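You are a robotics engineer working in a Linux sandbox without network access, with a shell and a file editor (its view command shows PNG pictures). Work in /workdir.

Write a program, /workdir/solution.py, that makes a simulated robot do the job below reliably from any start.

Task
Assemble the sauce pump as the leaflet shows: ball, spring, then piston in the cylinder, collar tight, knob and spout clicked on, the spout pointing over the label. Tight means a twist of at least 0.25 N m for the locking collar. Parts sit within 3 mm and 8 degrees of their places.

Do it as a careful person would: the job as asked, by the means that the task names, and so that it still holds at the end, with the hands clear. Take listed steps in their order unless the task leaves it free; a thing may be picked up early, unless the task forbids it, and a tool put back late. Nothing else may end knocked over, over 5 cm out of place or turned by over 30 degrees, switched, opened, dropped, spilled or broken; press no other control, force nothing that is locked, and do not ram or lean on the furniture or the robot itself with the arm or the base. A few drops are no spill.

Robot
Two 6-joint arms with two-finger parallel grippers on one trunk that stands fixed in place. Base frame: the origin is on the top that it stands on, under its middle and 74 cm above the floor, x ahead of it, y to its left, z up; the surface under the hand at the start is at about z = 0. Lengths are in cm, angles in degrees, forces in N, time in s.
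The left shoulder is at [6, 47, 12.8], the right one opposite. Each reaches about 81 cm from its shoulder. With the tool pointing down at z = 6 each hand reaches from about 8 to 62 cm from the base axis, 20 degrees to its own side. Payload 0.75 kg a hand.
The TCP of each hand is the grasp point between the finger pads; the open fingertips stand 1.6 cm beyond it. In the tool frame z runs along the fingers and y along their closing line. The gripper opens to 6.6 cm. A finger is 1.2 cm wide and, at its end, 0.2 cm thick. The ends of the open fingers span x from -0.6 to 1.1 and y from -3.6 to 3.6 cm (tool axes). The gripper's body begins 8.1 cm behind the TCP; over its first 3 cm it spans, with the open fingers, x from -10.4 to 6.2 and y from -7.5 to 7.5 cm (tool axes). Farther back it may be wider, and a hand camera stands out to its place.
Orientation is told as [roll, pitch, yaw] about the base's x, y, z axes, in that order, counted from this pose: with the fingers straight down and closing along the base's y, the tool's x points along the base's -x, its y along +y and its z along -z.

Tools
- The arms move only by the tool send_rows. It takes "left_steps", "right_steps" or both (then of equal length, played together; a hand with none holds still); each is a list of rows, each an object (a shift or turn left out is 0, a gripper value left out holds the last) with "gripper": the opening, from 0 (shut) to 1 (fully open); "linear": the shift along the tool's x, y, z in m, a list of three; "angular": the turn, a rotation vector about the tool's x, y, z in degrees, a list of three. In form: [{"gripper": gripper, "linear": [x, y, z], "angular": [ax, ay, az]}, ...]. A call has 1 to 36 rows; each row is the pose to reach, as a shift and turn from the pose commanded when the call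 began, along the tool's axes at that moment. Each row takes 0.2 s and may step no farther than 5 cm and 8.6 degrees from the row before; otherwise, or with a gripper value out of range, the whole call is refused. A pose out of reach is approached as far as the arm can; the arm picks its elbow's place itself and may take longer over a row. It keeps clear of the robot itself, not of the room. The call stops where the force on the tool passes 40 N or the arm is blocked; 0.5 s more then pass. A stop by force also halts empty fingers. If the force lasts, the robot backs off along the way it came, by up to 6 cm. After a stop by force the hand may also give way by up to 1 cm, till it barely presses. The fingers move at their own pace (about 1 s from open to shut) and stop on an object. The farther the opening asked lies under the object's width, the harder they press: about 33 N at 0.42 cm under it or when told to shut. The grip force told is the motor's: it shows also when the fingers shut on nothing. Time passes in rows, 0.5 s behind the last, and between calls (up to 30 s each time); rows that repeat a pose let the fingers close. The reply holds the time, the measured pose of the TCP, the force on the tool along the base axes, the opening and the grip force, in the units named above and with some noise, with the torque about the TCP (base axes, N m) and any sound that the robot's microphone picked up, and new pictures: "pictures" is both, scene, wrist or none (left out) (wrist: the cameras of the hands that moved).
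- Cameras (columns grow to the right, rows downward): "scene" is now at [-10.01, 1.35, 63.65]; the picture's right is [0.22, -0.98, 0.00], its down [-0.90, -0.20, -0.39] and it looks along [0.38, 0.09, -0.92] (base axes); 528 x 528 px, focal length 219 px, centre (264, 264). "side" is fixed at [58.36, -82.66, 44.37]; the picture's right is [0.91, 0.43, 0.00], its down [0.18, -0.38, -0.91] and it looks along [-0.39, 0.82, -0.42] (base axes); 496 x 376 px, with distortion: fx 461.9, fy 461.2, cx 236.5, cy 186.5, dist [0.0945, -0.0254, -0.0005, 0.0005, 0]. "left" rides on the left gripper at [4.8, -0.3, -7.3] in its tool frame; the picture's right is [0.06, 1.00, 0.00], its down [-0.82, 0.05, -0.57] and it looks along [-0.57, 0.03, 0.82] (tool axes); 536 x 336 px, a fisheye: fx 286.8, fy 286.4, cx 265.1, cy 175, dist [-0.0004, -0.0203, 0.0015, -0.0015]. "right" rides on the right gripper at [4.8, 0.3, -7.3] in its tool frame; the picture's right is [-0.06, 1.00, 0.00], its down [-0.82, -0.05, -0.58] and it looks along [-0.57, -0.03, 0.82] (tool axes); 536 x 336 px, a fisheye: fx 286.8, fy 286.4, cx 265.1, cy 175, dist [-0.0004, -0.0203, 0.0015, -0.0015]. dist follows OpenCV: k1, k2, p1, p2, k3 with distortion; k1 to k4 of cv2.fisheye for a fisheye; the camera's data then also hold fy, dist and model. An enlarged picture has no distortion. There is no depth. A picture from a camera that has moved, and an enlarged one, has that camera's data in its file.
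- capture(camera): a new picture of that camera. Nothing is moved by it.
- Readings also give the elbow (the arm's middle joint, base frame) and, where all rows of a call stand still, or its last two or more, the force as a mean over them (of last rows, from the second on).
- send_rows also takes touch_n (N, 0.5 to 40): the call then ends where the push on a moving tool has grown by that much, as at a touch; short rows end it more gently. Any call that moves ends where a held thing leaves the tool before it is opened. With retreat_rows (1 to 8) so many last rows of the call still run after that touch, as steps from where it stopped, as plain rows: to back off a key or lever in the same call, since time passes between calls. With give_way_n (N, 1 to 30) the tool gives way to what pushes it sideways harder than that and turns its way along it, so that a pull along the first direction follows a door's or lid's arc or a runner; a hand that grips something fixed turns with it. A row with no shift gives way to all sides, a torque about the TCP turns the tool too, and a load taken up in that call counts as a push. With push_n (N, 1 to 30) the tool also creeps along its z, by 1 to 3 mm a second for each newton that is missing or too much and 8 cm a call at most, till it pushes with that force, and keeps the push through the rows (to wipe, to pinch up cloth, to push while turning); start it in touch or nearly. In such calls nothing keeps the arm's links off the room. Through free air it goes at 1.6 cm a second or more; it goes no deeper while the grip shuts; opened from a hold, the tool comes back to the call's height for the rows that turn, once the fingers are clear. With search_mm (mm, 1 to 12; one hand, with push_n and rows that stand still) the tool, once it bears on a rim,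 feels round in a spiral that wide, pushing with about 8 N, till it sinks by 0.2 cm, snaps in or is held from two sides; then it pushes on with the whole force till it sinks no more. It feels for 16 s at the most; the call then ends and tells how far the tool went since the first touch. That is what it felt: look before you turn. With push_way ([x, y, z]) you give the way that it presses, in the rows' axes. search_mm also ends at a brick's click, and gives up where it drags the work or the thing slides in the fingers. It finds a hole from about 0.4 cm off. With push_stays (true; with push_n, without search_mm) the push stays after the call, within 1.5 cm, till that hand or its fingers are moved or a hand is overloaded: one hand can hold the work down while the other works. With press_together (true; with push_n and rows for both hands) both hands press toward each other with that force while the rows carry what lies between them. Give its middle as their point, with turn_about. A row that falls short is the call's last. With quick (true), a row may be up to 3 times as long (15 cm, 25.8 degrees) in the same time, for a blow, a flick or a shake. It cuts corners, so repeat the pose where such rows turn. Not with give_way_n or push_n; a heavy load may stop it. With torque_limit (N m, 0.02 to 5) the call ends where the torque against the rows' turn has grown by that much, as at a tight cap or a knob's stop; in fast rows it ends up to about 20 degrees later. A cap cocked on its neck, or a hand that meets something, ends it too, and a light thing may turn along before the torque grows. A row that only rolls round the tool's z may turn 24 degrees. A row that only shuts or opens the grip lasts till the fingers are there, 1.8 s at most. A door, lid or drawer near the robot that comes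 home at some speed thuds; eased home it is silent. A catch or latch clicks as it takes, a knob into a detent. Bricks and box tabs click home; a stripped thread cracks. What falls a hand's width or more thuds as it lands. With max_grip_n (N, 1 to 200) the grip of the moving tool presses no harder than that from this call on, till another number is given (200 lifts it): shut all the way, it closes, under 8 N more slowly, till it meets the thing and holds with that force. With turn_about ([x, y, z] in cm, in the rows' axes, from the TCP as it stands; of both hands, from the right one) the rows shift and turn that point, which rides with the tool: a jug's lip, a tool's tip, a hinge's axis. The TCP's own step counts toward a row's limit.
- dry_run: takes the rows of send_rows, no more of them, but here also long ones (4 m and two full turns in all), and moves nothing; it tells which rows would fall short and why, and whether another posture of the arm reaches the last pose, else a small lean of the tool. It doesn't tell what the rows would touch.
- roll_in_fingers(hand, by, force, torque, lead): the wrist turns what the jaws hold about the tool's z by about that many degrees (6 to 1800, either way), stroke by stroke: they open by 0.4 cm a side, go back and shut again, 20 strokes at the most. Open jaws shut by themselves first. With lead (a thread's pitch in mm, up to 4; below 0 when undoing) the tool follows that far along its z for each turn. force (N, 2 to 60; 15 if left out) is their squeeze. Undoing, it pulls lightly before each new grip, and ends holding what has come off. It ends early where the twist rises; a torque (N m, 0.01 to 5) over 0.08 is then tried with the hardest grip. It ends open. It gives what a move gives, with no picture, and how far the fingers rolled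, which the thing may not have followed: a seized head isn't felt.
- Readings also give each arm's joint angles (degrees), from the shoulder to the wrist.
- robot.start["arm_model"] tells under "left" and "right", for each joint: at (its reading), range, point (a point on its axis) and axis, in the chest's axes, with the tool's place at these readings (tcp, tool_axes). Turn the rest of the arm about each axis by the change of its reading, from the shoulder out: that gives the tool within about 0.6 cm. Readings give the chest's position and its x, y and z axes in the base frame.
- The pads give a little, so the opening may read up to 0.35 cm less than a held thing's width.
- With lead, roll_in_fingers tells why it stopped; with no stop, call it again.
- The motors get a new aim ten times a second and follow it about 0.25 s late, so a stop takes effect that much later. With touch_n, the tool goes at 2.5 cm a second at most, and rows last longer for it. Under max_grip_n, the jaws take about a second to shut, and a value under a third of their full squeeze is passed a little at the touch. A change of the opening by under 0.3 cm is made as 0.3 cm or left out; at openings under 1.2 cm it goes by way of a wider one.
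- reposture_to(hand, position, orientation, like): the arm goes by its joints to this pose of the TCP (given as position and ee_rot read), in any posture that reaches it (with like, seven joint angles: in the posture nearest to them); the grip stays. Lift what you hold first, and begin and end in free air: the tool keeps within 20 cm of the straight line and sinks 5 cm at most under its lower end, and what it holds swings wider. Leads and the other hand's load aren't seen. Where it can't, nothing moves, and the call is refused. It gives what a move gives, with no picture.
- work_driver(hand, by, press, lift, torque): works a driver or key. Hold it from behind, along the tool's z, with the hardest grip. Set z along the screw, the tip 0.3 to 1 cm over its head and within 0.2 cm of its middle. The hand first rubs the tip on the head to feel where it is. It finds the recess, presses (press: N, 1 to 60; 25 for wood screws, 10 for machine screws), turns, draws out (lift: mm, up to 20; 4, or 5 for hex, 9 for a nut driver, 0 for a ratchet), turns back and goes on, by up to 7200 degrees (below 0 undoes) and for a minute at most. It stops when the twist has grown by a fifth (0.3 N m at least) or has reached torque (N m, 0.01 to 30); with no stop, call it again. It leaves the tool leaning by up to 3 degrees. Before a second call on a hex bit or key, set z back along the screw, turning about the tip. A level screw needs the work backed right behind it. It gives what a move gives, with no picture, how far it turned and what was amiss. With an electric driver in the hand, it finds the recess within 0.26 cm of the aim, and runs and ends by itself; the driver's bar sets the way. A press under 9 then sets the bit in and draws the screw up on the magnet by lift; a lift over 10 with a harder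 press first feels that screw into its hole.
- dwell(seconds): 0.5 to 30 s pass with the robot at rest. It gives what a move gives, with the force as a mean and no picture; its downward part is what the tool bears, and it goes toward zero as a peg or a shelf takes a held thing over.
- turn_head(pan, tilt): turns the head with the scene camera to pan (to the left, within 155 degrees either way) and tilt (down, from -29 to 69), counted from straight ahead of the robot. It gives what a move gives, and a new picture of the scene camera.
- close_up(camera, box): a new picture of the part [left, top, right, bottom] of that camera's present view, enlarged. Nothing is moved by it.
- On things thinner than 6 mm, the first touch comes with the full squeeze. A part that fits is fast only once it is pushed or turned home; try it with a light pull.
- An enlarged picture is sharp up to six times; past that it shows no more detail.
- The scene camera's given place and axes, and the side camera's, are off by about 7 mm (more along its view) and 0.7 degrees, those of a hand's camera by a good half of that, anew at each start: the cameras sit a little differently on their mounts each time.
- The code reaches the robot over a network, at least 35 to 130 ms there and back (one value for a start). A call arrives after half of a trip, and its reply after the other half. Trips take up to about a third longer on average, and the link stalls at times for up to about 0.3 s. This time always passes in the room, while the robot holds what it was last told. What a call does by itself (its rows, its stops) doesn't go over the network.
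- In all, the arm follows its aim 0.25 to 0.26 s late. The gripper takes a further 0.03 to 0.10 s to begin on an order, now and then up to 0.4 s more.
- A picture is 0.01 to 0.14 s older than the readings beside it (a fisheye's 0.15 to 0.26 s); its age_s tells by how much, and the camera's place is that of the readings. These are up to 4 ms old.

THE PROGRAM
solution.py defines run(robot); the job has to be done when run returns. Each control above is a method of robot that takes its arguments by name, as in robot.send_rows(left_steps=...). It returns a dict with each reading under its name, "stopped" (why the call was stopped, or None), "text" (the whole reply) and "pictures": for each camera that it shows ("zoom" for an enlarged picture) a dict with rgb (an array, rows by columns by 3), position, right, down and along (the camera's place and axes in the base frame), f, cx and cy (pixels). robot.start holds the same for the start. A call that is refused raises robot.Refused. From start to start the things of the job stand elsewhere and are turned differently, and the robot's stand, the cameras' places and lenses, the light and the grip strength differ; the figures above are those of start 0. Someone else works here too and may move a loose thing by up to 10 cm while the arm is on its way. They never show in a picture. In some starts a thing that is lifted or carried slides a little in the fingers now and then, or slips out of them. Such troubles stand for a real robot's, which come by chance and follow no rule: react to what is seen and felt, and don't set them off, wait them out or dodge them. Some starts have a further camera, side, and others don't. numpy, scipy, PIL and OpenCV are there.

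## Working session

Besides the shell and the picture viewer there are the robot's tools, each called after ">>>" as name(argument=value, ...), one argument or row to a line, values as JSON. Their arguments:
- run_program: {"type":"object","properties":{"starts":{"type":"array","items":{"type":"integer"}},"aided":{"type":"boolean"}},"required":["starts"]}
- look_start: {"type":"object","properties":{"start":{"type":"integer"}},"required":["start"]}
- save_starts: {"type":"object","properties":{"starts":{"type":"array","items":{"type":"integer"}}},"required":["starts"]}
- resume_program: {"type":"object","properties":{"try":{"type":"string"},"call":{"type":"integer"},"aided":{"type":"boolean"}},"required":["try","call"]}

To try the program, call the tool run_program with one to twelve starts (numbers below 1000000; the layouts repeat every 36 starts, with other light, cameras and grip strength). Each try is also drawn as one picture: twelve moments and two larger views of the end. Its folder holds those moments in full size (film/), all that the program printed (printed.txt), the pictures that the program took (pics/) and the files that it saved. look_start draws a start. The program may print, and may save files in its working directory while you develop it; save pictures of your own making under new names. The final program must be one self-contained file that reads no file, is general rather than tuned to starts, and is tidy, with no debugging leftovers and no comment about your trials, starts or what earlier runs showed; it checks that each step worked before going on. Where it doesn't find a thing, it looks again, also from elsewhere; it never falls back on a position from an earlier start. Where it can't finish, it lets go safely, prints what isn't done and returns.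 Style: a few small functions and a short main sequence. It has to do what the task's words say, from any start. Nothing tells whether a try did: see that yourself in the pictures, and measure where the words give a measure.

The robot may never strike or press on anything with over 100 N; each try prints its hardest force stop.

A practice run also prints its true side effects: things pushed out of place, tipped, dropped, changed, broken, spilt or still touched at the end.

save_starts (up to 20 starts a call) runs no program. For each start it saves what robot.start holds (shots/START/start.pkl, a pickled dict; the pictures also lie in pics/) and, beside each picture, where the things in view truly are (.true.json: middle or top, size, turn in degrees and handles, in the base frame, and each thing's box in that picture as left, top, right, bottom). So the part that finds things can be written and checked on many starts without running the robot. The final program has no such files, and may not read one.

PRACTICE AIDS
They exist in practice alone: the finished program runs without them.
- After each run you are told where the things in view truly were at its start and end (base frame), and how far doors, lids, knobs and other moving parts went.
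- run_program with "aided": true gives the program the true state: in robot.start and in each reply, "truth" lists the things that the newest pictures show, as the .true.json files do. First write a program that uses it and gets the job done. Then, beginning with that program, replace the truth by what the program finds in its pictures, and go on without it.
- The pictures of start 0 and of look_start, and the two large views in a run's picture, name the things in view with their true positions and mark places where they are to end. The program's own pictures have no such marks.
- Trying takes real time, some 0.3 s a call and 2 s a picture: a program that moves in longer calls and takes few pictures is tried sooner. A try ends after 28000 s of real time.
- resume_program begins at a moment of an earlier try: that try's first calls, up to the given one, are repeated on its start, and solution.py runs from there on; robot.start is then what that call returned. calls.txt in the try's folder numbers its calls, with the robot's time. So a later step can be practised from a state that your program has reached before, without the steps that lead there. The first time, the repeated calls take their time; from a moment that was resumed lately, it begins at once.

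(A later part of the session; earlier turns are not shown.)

```bash
cd /workdir && cat src/30_arm.py src/15_models.py exp/dbg.py
```

```text
# ---------------------------------------------------------------- the arms


class Trouble(Exception):
    """A step did not go as planned."""


def camera_pose(picture):
    u, _, vt = np.linalg.svd(np.column_stack([picture["right"], picture["down"], picture["along"]]))
    return frame(picture["position"], u @ vt)


def enlarged(robot, camera, wide, P):
    """A new picture of the camera with the field `wide`, enlarged as far as the points P allow."""
    uv = np.clip(wide.project(P), 0, wide.size)
    half = max(np.ptp(uv, axis=0).max() / 2 + 5, 45)
    if 2 * half > 0.9 * wide.size.min():
        return robot.capture(camera=camera)["pictures"][camera]
    middle = np.clip((uv.min(0) + uv.max(0)) / 2, half, wide.size - half)
    return robot.close_up(camera=camera, box=[int(v) for v in (*middle - half, *middle + half)])["pictures"]["zoom"]


def balls(xs, ys, zs, radius):
    return np.array([(*p, radius) for p in itertools.product(xs, ys, zs)])


BULK = np.vstack([balls((-1.5, 1.5), np.linspace(-6, 6, 7), [-9.6], 1.7), balls([4.8], [0], (-7.6, -9.5), 1.6),
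                  balls((-8.2, -5.2), (-1.2, 1.2), (-10.4, -13.5), 2.4), balls([0], [0], (-12, -16, -20), 4)])


def carried(T, P):
    """The points P as carried by each of the poses T."""
    return P[:, :3] @ T[:, :3, :3].transpose(0, 2, 1) + T[:, None, :3, 3]


def hand_balls(opening):
    """Balls (x, y, z, radius) that fill out the hand, in the tool's frame."""
    one = np.vstack([balls(np.linspace(a + r, b - r, n), [opening / 2 + r], [z], r) for z, a, b, r, n in (
        (1.5, -0.3, 0.7, 0.1, 3), (0.8, -0.6, 1.1, 0.25, 3), (0, -0.9, 1.4, 0.45, 3), (-1.2, -1.4, 2, 0.75, 3),
        (-2.8, -2, 2.6, 1.15, 3), (-4.6, -2.6, 2.6, 1.3, 3), (-6.6, -2.8, 2.8, 1.6, 2))])
    return np.vstack([one, one * [1, -1, 1, 1], BULK])


class Arm:
    """One arm.  Joints: waist, upper arm from the vertical, elbow, and the wrist's roll, pitch and roll.

    The true hand lies off the read one.  `error` holds what the pictures have taught about that: the joints'
    offsets, their sag under gravity, a shift of the shoulder, and offsets that only hold near the present posture.
    """
    SLACK = np.array([0.3, 0.65, 0.75, 0.25, 0.45, 0.3])
    LOCAL = np.array([0.15, 0.25, 0.3, 0.6, 0.6, 0.5])

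    def __init__(self, robot, name):
        self.robot, self.name, self.side = robot, name, 1 if name == "left" else -1
        model = robot.start["arm_model"][name]
        corners = np.array([model["point"][i] for i in (1, 3, 5)] + [model["tcp"]])
        self.shoulder, self.links = corners[0] + robot.start["chest position"], np.linalg.norm(np.diff(corners, axis=0), axis=1)
        self.limits = np.array([sorted((-75 * self.side, 70 * self.side)), (-70, 79), (14, 158), (-125, 125), (18, 123), (-171, 171)])
        self.error, self.cover = np.zeros(19), np.diag(np.r_[1, 1, 1, 2.5, 2.5, 2.5, 0.7, 0.7, 0.7, 0.7, 1.3, 1.3, 0.6, self.LOCAL] ** 2)
        self.hand, self.load, self.lag, self.q = Body("hand", [], np.eye(4), step=0.15), None, np.zeros(6), None
        self.held_width, self.opening, self.ready = 0.0, 0.0, False
        self.note(robot.start)
        self.lens = robot.start["pictures"][name]
        self.mount, self.lens_shift = inv(self.read) @ camera_pose(self.lens), np.zeros(3)

    # Kinematics, for one pose or for many.

    def chain(self, q):
        """The poses of the elbow, the wrist and the tool."""
        q = np.moveaxis(q, -1, 0)
        elbow = frame(self.shoulder) @ about(2, q[0]) @ about(1, q[1]) @ frame(self.links[0] * UP)
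        wrist = elbow @ about(1, q[2]) @ frame(self.links[1] * UP)
        return elbow, wrist, wrist @ about(2, q[3]) @ about(1, q[4]) @ about(2, q[5]) @ frame(self.links[2] * UP)

    def joints(self, T):
        a, b, c = self.links
        x, y, z = np.moveaxis(T[..., :3, 3] - c * T[..., :3, 2] - self.shoulder, -1, 0)
        d = np.sqrt(x * x + y * y + z * z)
        waist, lift, bend = np.degrees([np.arctan2(y, x), np.arccos(z / d) - np.arccos(np.clip((d * d + a * a - b * b) / (2 * a * d), -1, 1)),
                                        np.arccos(np.clip((d * d - a * a - b * b) / (2 * a * b), -1, 1))])
        R = about(1, -lift - bend) @ about(2, -waist) @ T
        wrist = np.degrees([np.arctan2(R[..., 1, 2], R[..., 0, 2]), np.arccos(np.clip(R[..., 2, 2], -1, 1)), np.arctan2(R[..., 2, 1], -R[..., 2, 0])])
        return np.stack([waist, lift, bend, *wrist], -1)

    @staticmethod
    def weights(q):
        """How hard gravity pulls at each joint, in units of its own."""
        lift, fore, roll, pitch = np.radians([q[..., 1], q[..., 1] + q[..., 2], q[..., 3], q[..., 4]])
        return np.stack([0 * lift, np.sin(lift) + 0.6 * np.sin(fore), np.sin(fore), -np.sin(fore) * np.sin(roll) * np.sin(pitch),
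                         np.sin(fore) * np.cos(roll) * np.cos(pitch) + np.cos(fore) * np.sin(pitch), 0 * lift], -1)

    def offsets(self, q, error):
        return error[:6] + error[13:] + self.weights(q) * np.r_[0, error[6:10], 0]

    def true(self, q, error=None):
        """Where the hand truly is at these readings."""
        error = self.error if error is None else error
        return frame(error[10:13]) @ self.chain(q + self.offsets(q, error))[2]

    def aim(self, T):
        """The readings at which the hand truly is at T."""
        q = self.joints(frame(-self.error[10:13]) @ T)
        return q - self.offsets(q - self.offsets(q, self.error), self.error)

    def strain(self, T):
        """How near T takes the joints to their limits; infinite where it is out of reach."""
        q = self.aim(T)
        room = np.minimum(q - self.limits[:, 0], self.limits[:, 1] - q)
        return np.where(room.min(-1) > 0, np.sum(3 * np.exp(-np.abs(room) / [2, 5, 10, 25, 6, 25]), -1), np.inf)

    def room(self, T, things, opening=None, loaded=False, floor=0.0):
        """The least gap between the arm, with the hand at each of the poses T, and the table or the things."""
        filling = hand_balls(self.width if opening is None else opening)
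        if loaded and self.load:
            P = apply(self.load.local, self.load.hull())
            filling = np.vstack([filling, np.c_[P, np.zeros(len(P))]])
        elbow, wrist = (link[:, None, :3, 3] for link in self.chain(self.joints(T))[:2])
        P = np.concatenate([carried(T, filling), elbow + np.linspace(0, 0.85, 6)[:, None] * (wrist - elbow)], 1).reshape(-1, 3)
        gap = np.min([P[:, 2] - floor] + [body.gap(P) for body in things if body is not self.load], 0)
        return (gap.reshape(len(T), -1) - np.r_[filling[:, 3], np.full(6, 4)]).min(1)

    def bulk(self):
        """The arm as something that stands in the way."""
        joints = apply(inv(self.hand.T), [self.shoulder] + [T[:3, 3] for T in self.chain(self.q)[:2]])
        return Body("arm", [*fingers(self.width), PALM, Tube(joints, 4.5)], np.eye(4), parent=self.hand)

    # Learning from pictures.

    def slopes(self):
        T = self.true(self.q)
        return np.column_stack([offset(T, self.true(self.q, self.error + 0.01 * e)) / 0.01 for e in np.eye(len(self.error))])

    def doubt(self):
        J = self.slopes()
        return J @ self.cover @ J.T + spread(0.003, 0.003)

    def learn(self, cover):
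        """Takes over the hand's fitted pose, which is known to within `cover`."""
        before = self.doubt()
        gain = self.cover @ self.slopes().T @ np.linalg.inv(before)
        self.cover = self.cover - gain @ (before - cover) @ gain.T
        for _ in range(3):
            self.error = self.error + gain @ offset(self.true(self.q), self.hand.T)
        self.hand.T = self.true(self.q)

    def wide(self):
        """The camera's whole field, to foresee what a picture would show."""
        return View(self.lens, self.hand, frame(self.lens_shift) @ self.mount)

    def view(self, P):
        """A new picture of the hand's camera that takes in the points P."""
        picture = enlarged(self.robot, self.name, self.wide(), P)
        camera, R = camera_pose(picture), self.read[:3, :3]
        self.place(frame(camera[:3, 3] - R @ self.mount[:3, 3], R))
        return View(picture, self.hand, frame(self.lens_shift) @ inv(self.read) @ camera)

    # Moving.

    def place(self, read):
        q = self.joints(read)
        if self.q is not None:
            moved = np.abs(q - self.q)
            keep = np.r_[np.ones(13), np.exp(-(moved + 0.4 * moved[:5].max()) / 40)]
            self.error = keep * self.error
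            self.cover = self.cover * np.outer(keep, keep) + np.diag(np.r_[np.zeros(13), self.LOCAL ** 2] * (1 - keep ** 2))
        self.read, self.q = read, q
        self.hand.T = self.true(q)

    def note(self, reply):
        R = Rotation.from_euler("xyz", reply[self.name + "_ee_rot"], degrees=True).as_matrix() @ TOOL_DOWN
        self.reply, self.width, self.borne = reply, reply[self.name + "_width"], reply[self.name + "_ft_force"][2]
        self.hand.solids = fingers(self.width)
        self.place(frame(reply[self.name + "_position"], R))
        return reply

    def rows(self, rows, **options):
        try:
            return self.note(self.robot.send_rows(**{self.name + "_steps": rows}, **options))
        except self.robot.Refused as refusal:
            raise Trouble(f"the {self.name} arm refused to move: {refusal}") from None

    def send(self, path):
        """Sends the joints along `path`.  Friction holds each of them till its command leads it by half its slack."""
        lag, steps = self.lag, [np.eye(4)]
        for before, q in zip([self.q, *path], path):
            half = (self.SLACK + np.abs(self.weights(q)) * [0, 1.3, 0, 0, 0, 0]) / 2
            lag = np.where(np.abs(q - before) > 0.08, np.sign(q - before) * half, lag)
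            steps += list(between(steps[-1], inv(self.read) @ self.chain(q + lag - self.lag)[2], 4.8, 8.4))
        reply = self.rows([{"linear": (T[:3, 3] / 100).tolist(), "angular": turn_of(T[:3, :3]).tolist()} for T in steps[1:]])
        self.lag = np.clip(lag + 0.55 * (path[-1] - self.q), -half, half)
        return reply

    def follow(self, path):
        while len(path):
            stopped = self.send(path[:14])["stopped"]
            if stopped:
                raise Trouble(f"the {self.name} arm was stopped: {stopped}")
            path = path[14:]

    def line(self, T):
        """The joints' path for a straight move of the hand."""
        path = self.aim(between(self.hand.T, T, 1.5, 4))
        if np.any(path < self.limits[:, 0] - 3) or np.any(path > self.limits[:, 1] + 3):
            raise Trouble(f"the {self.name} arm does not reach that far")
        return path

    def move(self, T, within=0.4, tries=3, tip=(0, 0, 0)):
        """Moves straight to T, and corrects till the point `tip` of the hand is that near its place."""
        for _ in range(tries):
            miss = apply(T, tip) - apply(self.hand.T, tip)
            if np.linalg.norm(miss * [1, 1, 0.5]) < within and np.linalg.norm(offset(self.hand.T, T)[3:]) < max(1.5, 3 * within):
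                return
            self.follow(self.line(T))

    def swing(self, *corners):
        """The joints' path through the corners, in steps that one row may take."""
        path = []
        for a, b in zip(corners, corners[1:]):
            count = int(np.abs(b - a) @ [1.9, 1.9, 1.5, 0.9, 0.9, 0.7] / 6.5) + 1
            path += [a + (b - a) * (k + 1) / count for k in range(count) if np.any(a != b)]

    def travel(self, T, things, within):
        """Goes to T by the joints, lifting the arm on the way as far as the things call for."""
        goal, lift = self.aim(T), np.array([0, -9.0, 0, 0, 0, 0])
        lifts = [np.outer(pair, lift) for pair in sorted(itertools.product(range(6), repeat=2), key=lambda pair: sum(pair) + 0.5 * max(pair))]
        detours = np.random.default_rng(0).normal(2 * lift, 12, (300, 2, 6))
        for clearance, (up, down) in (*itertools.product((3, 1.5), lifts), *itertools.product((1.5,), detours)):
            path = self.swing(self.q, *np.clip([self.q + up, goal + down], *(self.limits + [-3, 3]).T), goal)
            poses = self.true(np.vstack([self.q, path]))
            room, places = self.room(poses, things, loaded=True), poses[:, :3, 3]
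            need = np.minimum(*[room[end] + 0.3 * np.linalg.norm(places - places[end], axis=1) for end in (0, -1)])
            if np.all(room > np.minimum(need, clearance) - 0.3):
                self.follow(path)
                return self.move(T, within)
        raise Trouble(f"the {self.name} arm finds no free way")

    def grip(self, opening, force=200):
        self.rows([{"gripper": float(np.clip(opening / 6.6, 0, 1))}], max_grip_n=force)
        return self.width

    def press(self, force, count=8, **options):
        """Pushes straight down, with some newtons more than `force`."""
        return self.rows([{"linear": [0, 0, 0]}] * count, push_n=force, push_way=(-self.hand.T[2, :3]).tolist(), **options)

    def roll(self, by, step, **options):
        """Rolls the hand about its own axis."""
        return self.rows([{"angular": [0, 0, a]} for a in np.linspace(0, by, int(abs(by) / step) + 2)[1:]], **options)

# ---------------------------------------------------------------- the parts (origin at the foot, label toward -y)


def bent(corners, cut):
    """A path through the corners, with each bend rounded off."""
    c, t = np.array(corners, float), np.linspace(0, 1, 9)[:, None]
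    bends = [b + cut * ((1 - t) ** 2 * unit(a - b) + t ** 2 * unit(d - b)) for a, b, d in zip(c, c[1:], c[2:])]
    return np.vstack([c[:1], *bends, c[-1:]])


def box(xs, ys, zs, lines=()):
    return Block(list(itertools.product(xs, ys, zs)), lines)


FINGER = np.array([[0.7, 0, 1.6], [0.7, 0.16, 1.6], [-0.3, 0, 1.6], [1.49, 2.01, -2.5], [-2.5, 0.6, -4.5], [-0.3, 0.16, 1.6],
                   [2.6, 0.3, -2.7], [2.0, 2.2, -2.7], [-2.5, 2.2, -4.5], [2.6, 0.6, -5.0], [2.6, 2.6, -5.0]])


def fingers(opening):
    """The fingers and their carriages, in the tool's frame."""
    return [solid for side in (1, -1) for solid in (Block((FINGER + [0, opening / 2, 0]) * [1, side, 1]),
                                                    box((-3, 2.2), side * (opening / 2 + np.array([0.4, 3.8])), (-8, -3.4)))]


def finger_edges(opening):
    """The edges of the fingers that the hand's camera sees against the background."""
    return [Block((FINGER[:5] + [0, opening / 2, 0]) * [1, side, 1], [(1, 3), (0, 2), (2, 4)]) for side in (1, -1)]


PALM = Block([(x, y, z) for x, wide in ((-10.6, 3.6), (-3.2, 7.7), (3.2, 7.7), (6.4, 2)) for y in (-wide, wide) for z in (-8, -16)])
CORE = (3.35, 5.15)
NECK, PORT, DIMPLE = (0, 1.8), (0, -3.6), (0.5, 0, 2)
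MODELS = {
    "stand": [Lathe([(0, 0), (2.05, 0), (2.05, 8.5), (1.9, 8.5), (1.75, 8.33), (1.75, 1.5), (0, 1.5)], core=CORE, rims=[2, 4])],
    "jar": [Lathe([(0, 0), (1.4, 0), (1.65, 0.43), (1.65, 8.6), (1.5, 8.6), (1.35, 8.45), (1.35, 0.3), (0, 0.3)], core=CORE, rims=[2, 3, 5])],
    "lid": [Lathe([(0, 0), (1.1, 0), (1.3, 0.6), (1.85, 0.6), (1.85, 0.88), (0, 0.88)], core=CORE, rims=[4]),
            Lathe([(1.56, 0.88), (1.87, 0.88), (1.87, 3.0), (1.8, 3.1), (1.66, 3.1), (1.56, 3.0)], at=NECK, rims=[1, 5], plain=False),
            Lathe([(0.59, 0.88), (0.99, 0.88), (0.99, 1.9), (0.69, 1.9), (0.59, 1.8)], at=PORT, rims=[1, 4], plain=False)],
    "cylinder": [Lathe([(0, 0), (1.25, 0), (1.42, 0.15), (1.42, 9.62), (1.8, 9.62), (1.8, 10.8), (1.26, 10.8), (1.11, 10.64), (1.11, 1), (0, 1)],
                       rims=[2, 4, 5, 6, 7])],
    "piston": [Lathe([(0, 0), (0.9, 0), (1.05, 0.2), (1.05, 0.78), (1.05, 1.06), (1.05, 1.75), (0, 1.8)], rims=[2, 3, 4, 5]),
               Lathe([(0, 1.7), (0.49, 1.8), (0.49, 7.64), (0.38, 7.8), (0, 7.8)], rims=[2, 3], plain=False)],
    "spring": [Lathe([(0.82, 0.15), (0.99, 0.15), (0.99, 4.65), (0.82, 4.65)], rims=[1, 2, 3])],
    "collar": [Lathe([(2.0, 0), (2.5, 0), (2.5, 2.58), (2.31, 2.8), (0.56, 2.8), (0.56, 2.4), (2.0, 2.4)], rims=[1, 2, 3, 4])],
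    "knob": [Lathe([(0, 0), (1.0, 0), (1.0, 1.3), (2.0, 1.3), (2.0, 2.3), (1.6, 2.7), (0, 2.7)], rims=[1, 3, 4, 5])],
    "ball": [Ball(0.8)],
    "spout": [Lathe([(0, 0), (0.43, 0), (0.55, 0.14), (0.55, 1.2), (0.94, 1.2), (0.94, 2.76), (0.8, 2.9), (0.56, 2.9), (0, 2.9)], rims=[2, 4, 5, 7]),
              Tube(bent([(0, 0, 2.9), (0, 0, 5.9), (0, -5.98, 5.9), (0, -6.16, 4.27)], 1.4), 0.54)],
    "label": [box((-3, 3), (-7.25, -7.2), (2.85, 6.85), [(0, 1), (1, 5), (5, 4), (4, 0)])],
    "leaflet": [Block([(x, y, z) for x in (-21, 21) for y, z in ((-9.65, 0.2), (4.4, 26.4), (9.65, 0))], [(0, 1), (1, 4), (4, 3), (3, 0)])],
    "screws": [box((x - 0.6, x + 0.6), (-0.6, 0.6), (0.6, 1)) for x in (-11.2, 20.1)],
    "rack": [box((16, 17.2), (-4.6, -3.8), (0, 6.6)), box((16, 17.2), (-3.8, -2.5), (0, 2.2)), box((-12.4, 21.3), (-1.1, 1.1), (0, 0.6)),
             box((-9.95, 18.85), (-2.5, 2.5), (0, 2.2), [(1, 3), (3, 7), (7, 5), (5, 1), (0, 2), (2, 6), (6, 4), (4, 0)])]
    + [Lathe([(r, 2.2), (r + 0.02, 2.2), (r + 0.02, 2.18)], at=(x, 0), rims=[0], plain=False) for x, r in ((-5.5, 1.46), (5.6, 1.09), (11.05, 1.11), (16.6, 0.6))],
}


import pickle, time, os, sys, traceback
np.set_printoptions(precision=2,suppress=True,linewidth=200)
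TN={'sauce pump stand':'stand','sauce jar':'jar','pump lid':'lid','pump cylinder':'cylinder','valve ball':'ball','pump spring':'spring','pump piston':'piston','locking collar':'collar','plunger knob':'knob','pump spout':'spout','leaflet':'leaflet'}
LOG=open('log.txt','w'); _print=print
def log(*a): _print(*a,file=LOG,flush=True)
def print(*a): _print(*a); log(*a)
class Spy:
    def __init__(s,robot): s.r=robot; s.start=robot.start; s.Refused=robot.Refused; s.truth={}; s.n=0; s.pics=0; s.eat(robot.start); s.last=robot.start
    def eat(s,r):
        for t in r.get('truth') or []:
            if t['name'] in TN: s.truth[TN[t['name']]]=t
    def __getattr__(s,k):
        f=getattr(s.r,k)
        def g(**kw):
            r=f(**kw); s.n+=1; s.pics+=len(r.get('pictures') or {})
            if r.get('pictures'): s.eat(r)
            if 'clock' in r: s.last=r
            odd={a:b for a,b in r.items() if not(a.startswith(('left','right','chest','head')) or a in('text','clock','truth','pictures','arm_model','taken') or 'times;' in a or a.startswith(('stops so','stopped in'))) and b is not None}
            if odd: log('   !',s.n,k,str(odd).replace('; the commanded pose is now the measured one',''))
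            return r
        return g
HALF=dict(stand=4.25,jar=4.3,lid=1.55,cylinder=5.4,ball=0.8,spring=2.4,piston=3.9,collar=1.4,knob=1.35)
def centre(b): return apply(b.T,(0,-2.9,3.25) if b.name=='spout' else (0,0,HALF.get(b.name,0)))
LOOKED=[]
_look=look; _fit=fit; LAST={}
def fit(views,bodies,others=(),reach=0.6):
    r=_fit(views,bodies,others,reach)
    LAST['fit']=(views,bodies,[v.trace(b,[*bodies,*others])[1] for v in views[:1] for b in bodies] if views[0].rgb.shape[1]<1200 else []); return r
def look(bench,arm,*groups,**kw):
    h0=arm.hand.T.copy(); t0=time.process_time(); bodies=[b for g in groups for b in g]
    pre=strip(bench,False); pre['hands']={a.name:(a.hand.T.copy(),a.width,a.hand.spread) for a in bench.arms}; LAST.clear(); hs=arm.doubt()
    r=_look(bench,arm,*groups,**kw); k=len(LOOKED); LOOKED.append(1)
    if not LAST: log(' look',k,'nothing in view'); return r
    v=LAST['fit'][0][0]; pic=dict(v.picture); pic['rgb']=cv2.imencode('.jpg',v.rgb,[1,97])[1]
    pickle.dump(dict(pre=pre,arm=arm.name,pic=pic,local=v.local,doubt=hs,groups=[[b.name for b in g] for g in groups],truth=dict(bench.robot.truth),ok=bool(r),kw=kw),open(f'look{k:03d}.pkl','wb'))
    views,bs,U=LAST['fit']; im=views[0].rgb.copy()
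    for j,uv in enumerate(U):
        for u in uv: cv2.circle(im,tuple(np.rint(u*16).astype(int).tolist()),8,[(255,0,255),(255,255,0),(0,255,255),(255,128,0)][j%4],-1,cv2.LINE_AA,4)
    cv2.imwrite(f'look{k:03d}.jpg',im[...,::-1],[1,85])
    if len(views)>1:
        v=views[1]; im=v.rgb.copy(); pic=dict(v.picture); pic['rgb']=cv2.imencode('.jpg',v.rgb,[1,97])[1]; pickle.dump(dict(pic=pic,head=bench.head.T,q=arm.q),open(f'head{k:03d}.pkl','wb'))
        for j,b in enumerate(bs):
            for u in v.trace(b,[*bs,*bench.near(arm,bs),arm.bulk()])[1]: cv2.circle(im,tuple(np.rint(u*16).astype(int).tolist()),8,[(255,0,255),(255,255,0),(0,255,255),(255,128,0)][j%4],-1,cv2.LINE_AA,4)
        cv2.imwrite(f'head{k:03d}.jpg',im[...,::-1],[1,85])
    tr=bench.robot.truth
    log(f' look{k} #{bench.robot.n} {sys._getframe(1).f_code.co_name} {arm.name[0]} {"ok" if r else "FAIL"} hand{offset(h0,arm.hand.T)}',' '.join(f'{b.name}:{b.match:.2f}/{b.seen}'+(f'{centre(b)-tr[b.name]["centre"]}t{angle(b.T[:3,2],UP):.0f}/{tr[b.name]["tilt"]}' if b.name in tr else '') for b in bodies if b.seen))
    return r
def strip(bench,full=True):
    nm=lambda b: None if b is None else next((a.name for a in bench.arms if a.hand is b),b.name)
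    d=dict(things={n:(b.local,b.spread,nm(b.parent),b.step) for n,b in bench.things.items()})
    if full: d.update(arms=[{k:(nm(v) if k=='load' else v) for k,v in a.__dict__.items() if k not in('robot','hand','reply','q','read')} for a in bench.arms],start=START.get('s'),head=bench.head and bench.head.T,scene=bench.scene and bench.scene.picture)
    return d
START={}
def restore(robot,path):
    d=pickle.load(open(path,'rb')); now=robot.start; robot.start=d['start']; START['s']=d['start']; bench=_Bench(robot)
    for n,(T,sp,par,step) in d['things'].items(): bench.things[n]=Body(n,MODELS[n],T,sp,step=step)
    look_up={**bench.things,**{a.name:a.hand for a in bench.arms},None:None}
    for n,(T,sp,par,step) in d['things'].items(): bench[n].parent=look_up[par]
    for a,s in zip(bench.arms,d['arms']): a.__dict__.update(s); a.load=look_up[s['load']]; a.q=None; a.note(now)
    if d['head'] is not None: bench.head=Body('head',[],d['head']); bench.scene=View(d.get('scene') or robot.capture(camera='scene')['pictures']['scene'],bench.head,np.eye(4))
    return bench
_Bench=Bench
_send=Arm.send; _rows=Arm.rows
def rows(self,rows,**o):
    p0=self.hand.T.copy(); LAST['rows']=rows; r=_rows(self,rows,**o)
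    if 'push_n' in o or 'torque_limit' in o or sys._getframe(1).f_code.co_name in('roll','grip'):
        log(f'    #{self.robot.n} {self.name[0]} {sys._getframe(1).f_code.co_name} {dict((k,v) for k,v in o.items() if k!="push_way")} moved{offset(p0,self.hand.T)} z{self.hand.p[2]:.2f} F{r[self.name+"_ft_force"]} Mz{r[self.name+"_ft_torque"][2]} w{self.width}')
    return r
Arm.rows=rows
JOINTS=[]
def torques(arm):
    r=arm.reply; F=np.array(r[arm.name+'_ft_force']); M=np.array(r[arm.name+'_ft_torque']); e,w,t=arm.chain(arm.q); ax=e[:3,1]; w4=w@about(2,arm.q[3])
    return np.array([(np.cross((t[:3,3]-p)/100,F)+M)@a for p,a in ((arm.shoulder,UP),(arm.shoulder,ax),(e[:3,3],ax),(w[:3,3],w[:3,2]),(w[:3,3],w4[:3,1]),(t[:3,3],t[:3,2]))])
def send(self,path,**o):
    T=self.true(path[-1]); q0=self.q; read=self.read; r=_send(self,path,**o)
    JOINTS.append(dict(n=self.robot.n,arm=self.name,q0=q0,path=np.array(path),q=self.q,cmd=np.array([self.joints(read@frame(np.array(x['linear'])*100,turn(*x['angular']))) for x in LAST['rows']]),clock=r['clock'],load=self.load and self.load.name,who=sys._getframe(2).f_code.co_name))
    log(f'    #{self.robot.n} {self.name[0]} {sys._getframe(3).f_code.co_name}.{sys._getframe(2).f_code.co_name} rows{len(path)} miss{offset(T,self.hand.T)} p{self.hand.p} F{r[self.name+"_ft_force"]} w{self.width}')
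    return r
Arm.send=send
_persist=persist; _plan=plan; _survey=survey; _pick=pick; _inspect=inspect; _shift=plan_shift; _run=run
def rel(bench,n):
    tr=bench.robot.truth
    return f'{n}{tr[n]["centre"]}y{tr[n]["yaw"]}t{tr[n]["tilt"]}' if n in tr else ''
DONE=[]
def persist(bench,step,*args):
    tag='_'.join([step.__name__,*args])
    if RESUME and tag in SKIP: return True
    def wrapped(b,*a):
        try: step(b,*a)
        except Trouble: log(traceback.format_exc(limit=-3)); raise
    r=_persist(bench,wrapped,*args); DONE.append(tag); d=strip(bench); d['done']=list(SKIP)+DONE
    pickle.dump(d,open(f'ck_{tag}.pkl','wb')); pickle.dump(JOINTS,open('joints.pkl','wb'))
    log('==',tag,r,'call',bench.robot.n,'pics',bench.robot.pics,'clock',bench.robot.last['clock'],'cpu',round(time.process_time()),*[rel(bench,n) for n in args])
    return r
def pick(bench,part,choice):
    c,arm,g,route,seq=choice
    if arm: log('  pick',part.name,arm.name,route,f'cost {c:.1f} w{g[1]} lean {angle((part.T@g[0])[:3,2],-UP):.0f}',arm.aim(part.T@g[0]).round())
    return _pick(bench,part,choice)
def survey(bench):
    _survey(bench); tr=bench.robot.truth
    log('  survey #',bench.robot.n,' '.join(f'{n}:{b.score:.2f}'+(f'{(centre(b)-tr[n]["centre"]).round(1)}' if n in tr and n!='leaflet' else '') for n,b in bench.things.items() if not b.parent))
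def inspect(bench,arm,part,height):
    try: r=_inspect(bench,arm,part,height)
    finally: log('  inspect',part.name,part.local[:3,3]-SEATS[part.name][1],round(yaw_of(part.local),1),rel(bench,part.name))
    return r
_into=look_into
def look_into(bench,arm,part):
    r=_into(bench,arm,part); v=LAST['fit'][0][0]; c=bench['cylinder']
    log('  look_into',part.name,r,apply(inv(c.T),v.eye),[round(float(np.median(v.colours(v.project(apply(c.T,MODELS["cylinder"][0].ring(a,z,36)[0]))).mean(1)))) for a,z in((0.3,1.9),(1,2.4),(1.11,8.5))]); return r
def plan_shift(bench):
    r=_shift(bench); log('  shift',r[0],[b.name for b in r[1]],bench['stand'].p); return r
RESUME=None; SKIP=[]
def run(robot):
    global Bench
    robot=Spy(robot); START['s']=robot.start
    if RESUME:
        SKIP.extend(pickle.load(open(RESUME,'rb'))['done']); Bench=type('B',(),{'__new__':lambda c,r: restore(r,RESUME),'rest':_Bench.rest})
    try: _run(robot)
    except Exception: print(traceback.format_exc(limit=-4))
    robot.capture(camera='scene'); tr=robot.truth
    if 'stand' in tr:
        S=frame([*tr['stand']['centre'][:2],0],turn(z=tr['stand']['yaw'])); out=[]
        for n,c in dict(jar=(0,0,5.7),lid=(0,0,10.9),cylinder=(0,1.8,8.2),ball=(0,1.8,4),spring=(0,1.8,7.6),piston=(0,1.8,13.9),collar=(0,1.8,12.8),knob=(0,1.8,18.1),spout=(0,-6.5,13.5)).items():
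            if n in tr:
                d=apply(inv(S),tr[n]['centre'])-c; y=wrap(tr[n]['yaw']-tr['stand']['yaw'],180 if n=='jar' else 360)*(n in('jar','lid','spout')); t=tr[n]['tilt']*(n!='ball')
                if np.linalg.norm(d)>0.25 or abs(y)>3 or t>2: out.append(f'{n}{d.round(1)}y{y:.0f}t{t}')
        log('FINAL',*out)
```

```bash
cd /workdir && cat src/20_fit.py && sed -n '/^class Body/,$p' src/10_shapes.py && cat odd2.py | head -70; ls exp; cat mk.sh rs.sh
```

```text
# ---------------------------------------------------------------- fitting models to pictures


class Body:
    """Solids at a pose.  `spread` is the covariance of a nudge of it; None holds it fixed to its parent."""

    def __init__(self, name, solids, T, spread=None, parent=None, step=0.25):
        self.name, self.solids, self.local, self.parent = name, solids, T, parent
        self.spread, self.step = spread, step
        self.match, self.seen, self.score = 0.0, 0, 0.0

    @property
    def T(self):
        return self.local if self.parent is None else self.parent.T @ self.local

    @T.setter
    def T(self, T):
        self.local = T if self.parent is None else inv(self.parent.T) @ T

    @property
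    def p(self):
        return self.T[:3, 3]

    def chain(self):
        return ([] if self.spread is None else [self]) + ([] if self.parent is None else self.parent.chain())

    @property
    def middle(self):
        own = np.vstack([solid.box for solid in self.solids])
        return apply(self.T, (own.min(0) + own.max(0)) / 2)

    def corners(self):
        return apply(self.T, [c for solid in self.solids for c in itertools.product(*solid.box.T)])

    def hull(self):
        """Some points all over the body, in its own frame."""
        return np.vstack([solid.skin() for solid in self.solids])

    def gap(self, P):
        local = apply(inv(self.T), P)
        return np.min([solid.gap(local) for solid in self.solids], 0)

    def outline(self, eye, others=(), step=None):
        """Points and directions (base frame) of the edges that can be seen from `eye`."""
        T = self.T
        found = [e for solid in self.solids for e in solid.edges(apply(inv(T), eye), step or self.step)]
        P, along = apply(T, np.vstack([e[0] for e in found])), np.vstack([e[1] for e in found]) @ T[:3, :3].T
        keep = in_sight(P, eye, dict.fromkeys([self, *others]))
        return P[keep], along[keep]


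def in_sight(P, eye, bodies):
    """The indices of the points that none of the bodies hides from `eye`."""
    keep = np.arange(len(P))
    for body in bodies:
        back = inv(body.T)
        for solid in body.solids:
            keep = keep[~hides(solid, apply(back, P[keep]), apply(back, eye))]
    return keep


def spread(shift, tilt, R=None):
    """Covariance of a nudge from its standard deviations along and about the axes R."""
    axes = np.kron(np.eye(2), np.eye(3) if R is None else R)
    return axes @ np.diag(np.r_[np.broadcast_to(shift, 3), np.broadcast_to(tilt, 3)] ** 2 + 1e-8) @ axes.T


class View:
    """A picture.  Its camera rides on the body `mount`, at the pose `local`."""

    def __init__(self, picture, mount, local):
        self.picture, self.mount, self.local = picture, mount, local
        self.rgb = picture["rgb"]
        smooth = cv2.GaussianBlur(self.rgb.astype(np.float32), (0, 0), 0.8)
        self.smooth = 2.5 * smooth - 1.5 * smooth.mean(2, keepdims=True)
        self.size = np.array(self.rgb.shape[1::-1])

    @property
    def T(self):
        return self.mount.T @ self.local

    @property
    def eye(self):
        return self.T[:3, 3]

    def project(self, P):
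        pic, Q = self.picture, apply(inv(self.T), P)
        xy = Q[..., :2] / np.maximum(Q[..., 2:], 1e-3)
        if pic.get("model") == "fisheye":
            r = np.linalg.norm(xy, axis=-1, keepdims=True) + 1e-9
            t = np.arctan(r)
            xy = xy * t * (1 + sum(k * t ** (2 * i + 2) for i, k in enumerate(pic["dist"]))) / r
        return xy * [pic["f"], pic.get("fy", pic["f"])] + [pic["cx"] - 0.5, pic["cy"] - 0.5]

    def within(self, uv, margin=3):
        return np.all((uv > margin) & (uv < self.size - 1 - margin), -1)

    def colours(self, uv):
        flat = uv.reshape(len(uv), -1, 2).astype(np.float32)
        return cv2.remap(self.smooth, flat, None, cv2.INTER_LINEAR, borderMode=cv2.BORDER_REPLICATE).reshape(*uv.shape[:-1], 3)

    def trace(self, body, others=(), step=None):
        """The body's visible edge points, their pixels and their normals in the picture."""
        P, along = body.outline(self.eye, others, step)
        uv = self.project(P)
        way = unit(self.project(P + 0.01 * along) - uv)
        keep = self.within(uv)
        return P[keep], uv[keep], (way[:, ::-1] * [1, -1])[keep]

    def edges_near(self, uv, normal, reach, count=4):
        """Offsets along the normals (pixels) and strengths (0 to 1) of the strongest edges near each point."""
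        steps = np.arange(-max(reach, 12) - 2, max(reach, 12) + 3.0)
        side = normal[:, ::-1] * [1, -1]
        grid = uv[:, None, None] + steps[:, None, None] * normal[:, None, None] + np.arange(-3, 4, 1.5)[:, None] * side[:, None, None]
        colour = self.colours(grid).mean(2)
        slope = np.linalg.norm(colour[:, 2:] - colour[:, :-2], axis=2) / (colour[:, 1:-1].mean(2) + 60) * 100
        before, mid, after = slope[:, :-2], slope[:, 1:-1], slope[:, 2:]
        floor = max(4 * np.percentile(slope, 30), 3.5)
        strength = np.where((mid >= before) & (mid > after) & (np.abs(steps[2:-2]) <= reach), mid ** 2 / (mid ** 2 + floor ** 2), 0)
        green = colour @ [-0.5, 1, -0.5]
        strength *= 0.75 + 0.25 * np.minimum(np.abs(green[:, 4:] - green[:, :-4]) / (0.4 * np.ptp(green, axis=1, keepdims=True) + 4), 1)
        place = steps[2:-2] + np.clip(0.5 * (before - after) / np.minimum(before - 2 * mid + after, -1e-6), -1, 1)
        best = np.argsort(-strength, 1)[:, :count]
        return np.take_along_axis(place, best, 1), np.take_along_axis(strength, best, 1)


def free_nodes(views, bodies):
    return list(dict.fromkeys(node for b in [v.mount for v in views] + list(bodies) for node in b.chain()[::-1]))


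def nudge_all(free, d):
    for k, node in reversed(list(enumerate(free))):
        node.T = nudged(node.T, d[6 * k:6 * k + 6])


def motion(view, body, others, free, step=None):
    """The body's edge pixels and normals, the pixels per cm, and how these pixels move with a nudge of the
    free bodies and with a slight distortion of the model."""
    P, uv, normal = view.trace(body, others, step)
    slope = np.column_stack([np.sum((view.project(P + 0.01 * e) - uv) * normal, 1) for e in np.eye(3)]) / 0.01
    J = np.zeros((len(P), 6 * len(free)))
    for sign, chain in ((1, body.chain()), (-1, view.mount.chain())):
        for node in chain:
            k = 6 * free.index(node)
            J[:, k:k + 6] += sign * np.c_[slope, np.radians(np.cross(P - node.p, slope))]
    corners = body.corners()
    out = 2 * (P - corners.mean(0)) / np.ptp(corners, axis=0)
    return uv, normal, np.linalg.norm(slope, axis=1, keepdims=True), J, (slope[:, :, None] * out[:, None]).reshape(-1, 9)


def linearise(views, bodies, others, free, reach):
    """For all edge points: how they move with the free bodies and with distortions, and where edges lie near them (cm)."""
    found = []
    for k, (view, (owner, body)) in enumerate(itertools.product(views, enumerate(bodies))):
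        uv, normal, scale, J, warp = motion(view, body, [*bodies, *others], free)
        if len(uv) > 3:
            place, strength = view.edges_near(uv, normal, int(np.clip(reach * np.median(scale), 3, 40)), 5)
            warp = np.kron(np.eye(len(views) * len(bodies))[k], warp * np.hypot(0.022, 0.6 / scale))
            found.append((J / scale, warp / scale, place / scale, strength, np.hypot(0.45 / scale[:, 0], 0.015), np.full(len(uv), owner)))
    return [np.concatenate(column) for column in zip(*found)]


def fit(views, bodies, others=(), reach=0.6):
    """Moves the bodies, and the mounts of the cameras, till the models' edges lie on those in the pictures.

    Sets each body's `match` (the share of its visible edges that was found) and `seen` (their number), and
    returns the covariance of the free bodies' nudges.
    """
    free = free_nodes(views, bodies)
    prior = block_diag(*[np.linalg.inv(node.spread) for node in free])
    moved, rng = np.zeros(len(prior)), np.random.default_rng(0)
    cover = np.linalg.inv(prior)
    for body in bodies:
        body.match, body.seen = 0.0, 0
    for width, starts, haze in ((reach, 48, 0.3), (0.3, 96, 0.13), (0.25, 96, 0.13), (0.12, 1, 0.15)):
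        terms = linearise(views, bodies, others, free, width)
        if not terms:
            break
        J, warp, place, strength, noise, owner = terms
        if starts == 1:
            J, moved = np.hstack([J, warp]), np.r_[moved, np.zeros(warp.shape[1])]
            prior = block_diag(prior, np.eye(warp.shape[1]))
        wide = np.linalg.inv(prior + J.T @ J / len(J) * len(prior) / (0.5 * width) ** 2)
        d = rng.standard_normal((starts, len(prior))) @ np.linalg.cholesky(wide).T
        d[0] = 0
        for blur in width * haze * np.array([1, 0.7, 0.45, 0.25, 0.1, 0, 0]):
            sigma = np.hypot(noise, blur)
            miss = place - (d @ J.T)[:, :, None]
            like = strength * np.exp(-0.5 * (miss / (1.5 * sigma[:, None])) ** 2)
            weight = like / (like.sum(2, keepdims=True) + 0.15) / (8 * sigma[:, None] ** 2)
            H = (J.T * weight.sum(2)[:, None]) @ J + prior
            d += np.linalg.solve(H, ((weight * miss).sum(2) @ J - (d + moved) @ prior)[..., None])[..., 0]
        best = np.argmax(like.max(2).sum(1) / 4 - 0.5 * np.sum((d + moved) @ prior * (d + moved), 1))
        nudge_all(free, d[best])
        moved, cover = moved + d[best], np.linalg.inv(H[best])
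        for k, body in enumerate(bodies):
            body.seen = int(np.sum(owner == k))
            body.match = float(like[best].max(1)[owner == k].sum() / max(body.seen, 1))
    return cover


def edge_maps(view, shrink):
    """How strong an edge lies at each pixel of the shrunk picture, for eight directions of its normal."""
    small = cv2.resize(view.smooth, None, fx=1 / shrink, fy=1 / shrink, interpolation=cv2.INTER_AREA)
    level = (small.mean(2, keepdims=True) + 60) / 25
    gx, gy = cv2.Sobel(small, -1, 1, 0) / level, cv2.Sobel(small, -1, 0, 1) / level
    xx, xy, yy = (cv2.GaussianBlur(np.sum(a * b, 2), (0, 0), 0.7) for a, b in ((gx, gx), (gx, gy), (gy, gy)))
    floor = max(16 * np.percentile(xx + yy, 30), 25)
    maps = []
    for a in np.arange(8) * np.pi / 4:
        across = np.maximum((xx - yy) * np.cos(a) + 2 * xy * np.sin(a) - 0.4 * (xx + yy), 0)
        maps.append((across / (across + floor)).astype(np.float32))
    return maps


def shift_scores(maps, shrink, uv, normal, radius):
    """Mean edge strength under the points, for every shift of them by up to `radius` shrunk pixels."""
    bins = np.rint(np.arctan2(normal[:, 1], normal[:, 0]) * 8 / np.pi).astype(int) % 8
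    cells = np.rint((uv + 0.5) / shrink - 0.5).astype(int)
    total, (rows, columns) = np.zeros((2 * radius + 1,) * 2, np.float32), maps[0].shape
    for b, (u, v) in zip(bins.tolist(), cells.tolist()):
        left, top, right, bottom = max(u - radius, 0), max(v - radius, 0), min(u + radius + 1, columns), min(v + radius + 1, rows)
        if left < right and top < bottom:
            total[top - v + radius:bottom - v + radius, left - u + radius:right - u + radius] += maps[b][top:bottom, left:right]
    return total / max(len(uv), 1)


def slide(view, bodies, others=()):
    """Brings the bodies roughly onto their edges, by the likeliest nudge that shifts and rolls them in the picture."""
    free = free_nodes([view], bodies)
    uv, normal, scale, J, _ = (np.vstack(c) for c in zip(*[motion(view, b, [*bodies, *others], free) for b in bodies]))
    if len(uv) < 12:
        return
    arms, cover = uv - uv.mean(0), block_diag(*[node.spread for node in free])
    plain = np.c_[normal, np.radians(arms[:, 0] * normal[:, 1] - arms[:, 1] * normal[:, 0])]
    A = np.linalg.solve(plain.T @ plain + 0.1 * np.eye(3), plain.T @ J)
    doubt = A @ cover @ A.T + 0.01 * np.eye(3)
    shrink = max(1, int(round(0.1 * np.median(scale) + 0.02 * arms.std(0).max())))
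    maps, cells = edge_maps(view, shrink), int(3 * np.sqrt(doubt.diagonal()[:2].max()) / shrink) + 1
    v, u = (np.indices((2 * cells + 1,) * 2) - cells) * shrink
    count, best = int(min(np.sqrt(doubt[2, 2]), 8)), (-1, None)
    for roll in 2.5 * np.arange(-count, count + 1):
        R, moves = turn(z=roll)[:2, :2], np.stack([u, v, roll + 0 * u], -1).reshape(-1, 3)
        scores = shift_scores(maps, shrink, arms @ R.T + uv.mean(0), normal @ R.T, cells).ravel()
        scores -= 0.006 * np.sum(moves @ np.linalg.inv(doubt) * moves, 1)
        best = max(best, (scores.max(), moves[scores.argmax()]), key=lambda pair: pair[0])
    nudge_all(free, cover @ A.T @ np.linalg.solve(doubt, best[1]))
from odd import *
import time
rng=np.random.default_rng(1)
for s in (5,41,8,44,16,52):
  o=''
  for k in range(5):
    d,things,views=loadodd(s); known=[b for n,b in things.items() if n!='spout']
    for v in views: v.mount.spread=spread(0.25,0.6); v.mount.T=nudged(v.mount.T,rng.normal(0,[.25]*3+[.6]*3))
    F=[Finder(v,known+[v.mount]) for v in views]; b=things['spout']; carve(F,b); t=d['truth']['spout']; e=lambda: f"{(apply(b.T,(0,-2.9,3.25))-t['centre']).round(1)} t{angle(b.T[:3,2],UP):.0f}/{t['tilt']}"
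    for tilt in (10,6,4): b.spread=spread(0.3,tilt); fit(views,[b],[things['rack']])
    o+=f'{e()} {b.match:.2f} | '
  print(s,o)
c1.py
c2.py
c3.py
common.py
d1.py
dbg.py
e1.py
e2.py
e3.py
e4.py
e5.py
e6.py
kin.py
kin2.py
m1.py
m2.py
s1.py
s2.py
s3.py
s4.py
#!/bin/bash
cd /workdir; cat src/[0-9]*.py exp/dbg.py "$@" > solution.py; python3 -m py_compile solution.py
#!/bin/bash
# build for a resume: rs.sh RUN TAG
cd /workdir; echo "RESUME='/workdir/runs/$1/ck_$2.pkl'" > /tmp/resume.py; shift; shift; ./mk.sh /tmp/resume.py "$@"
```

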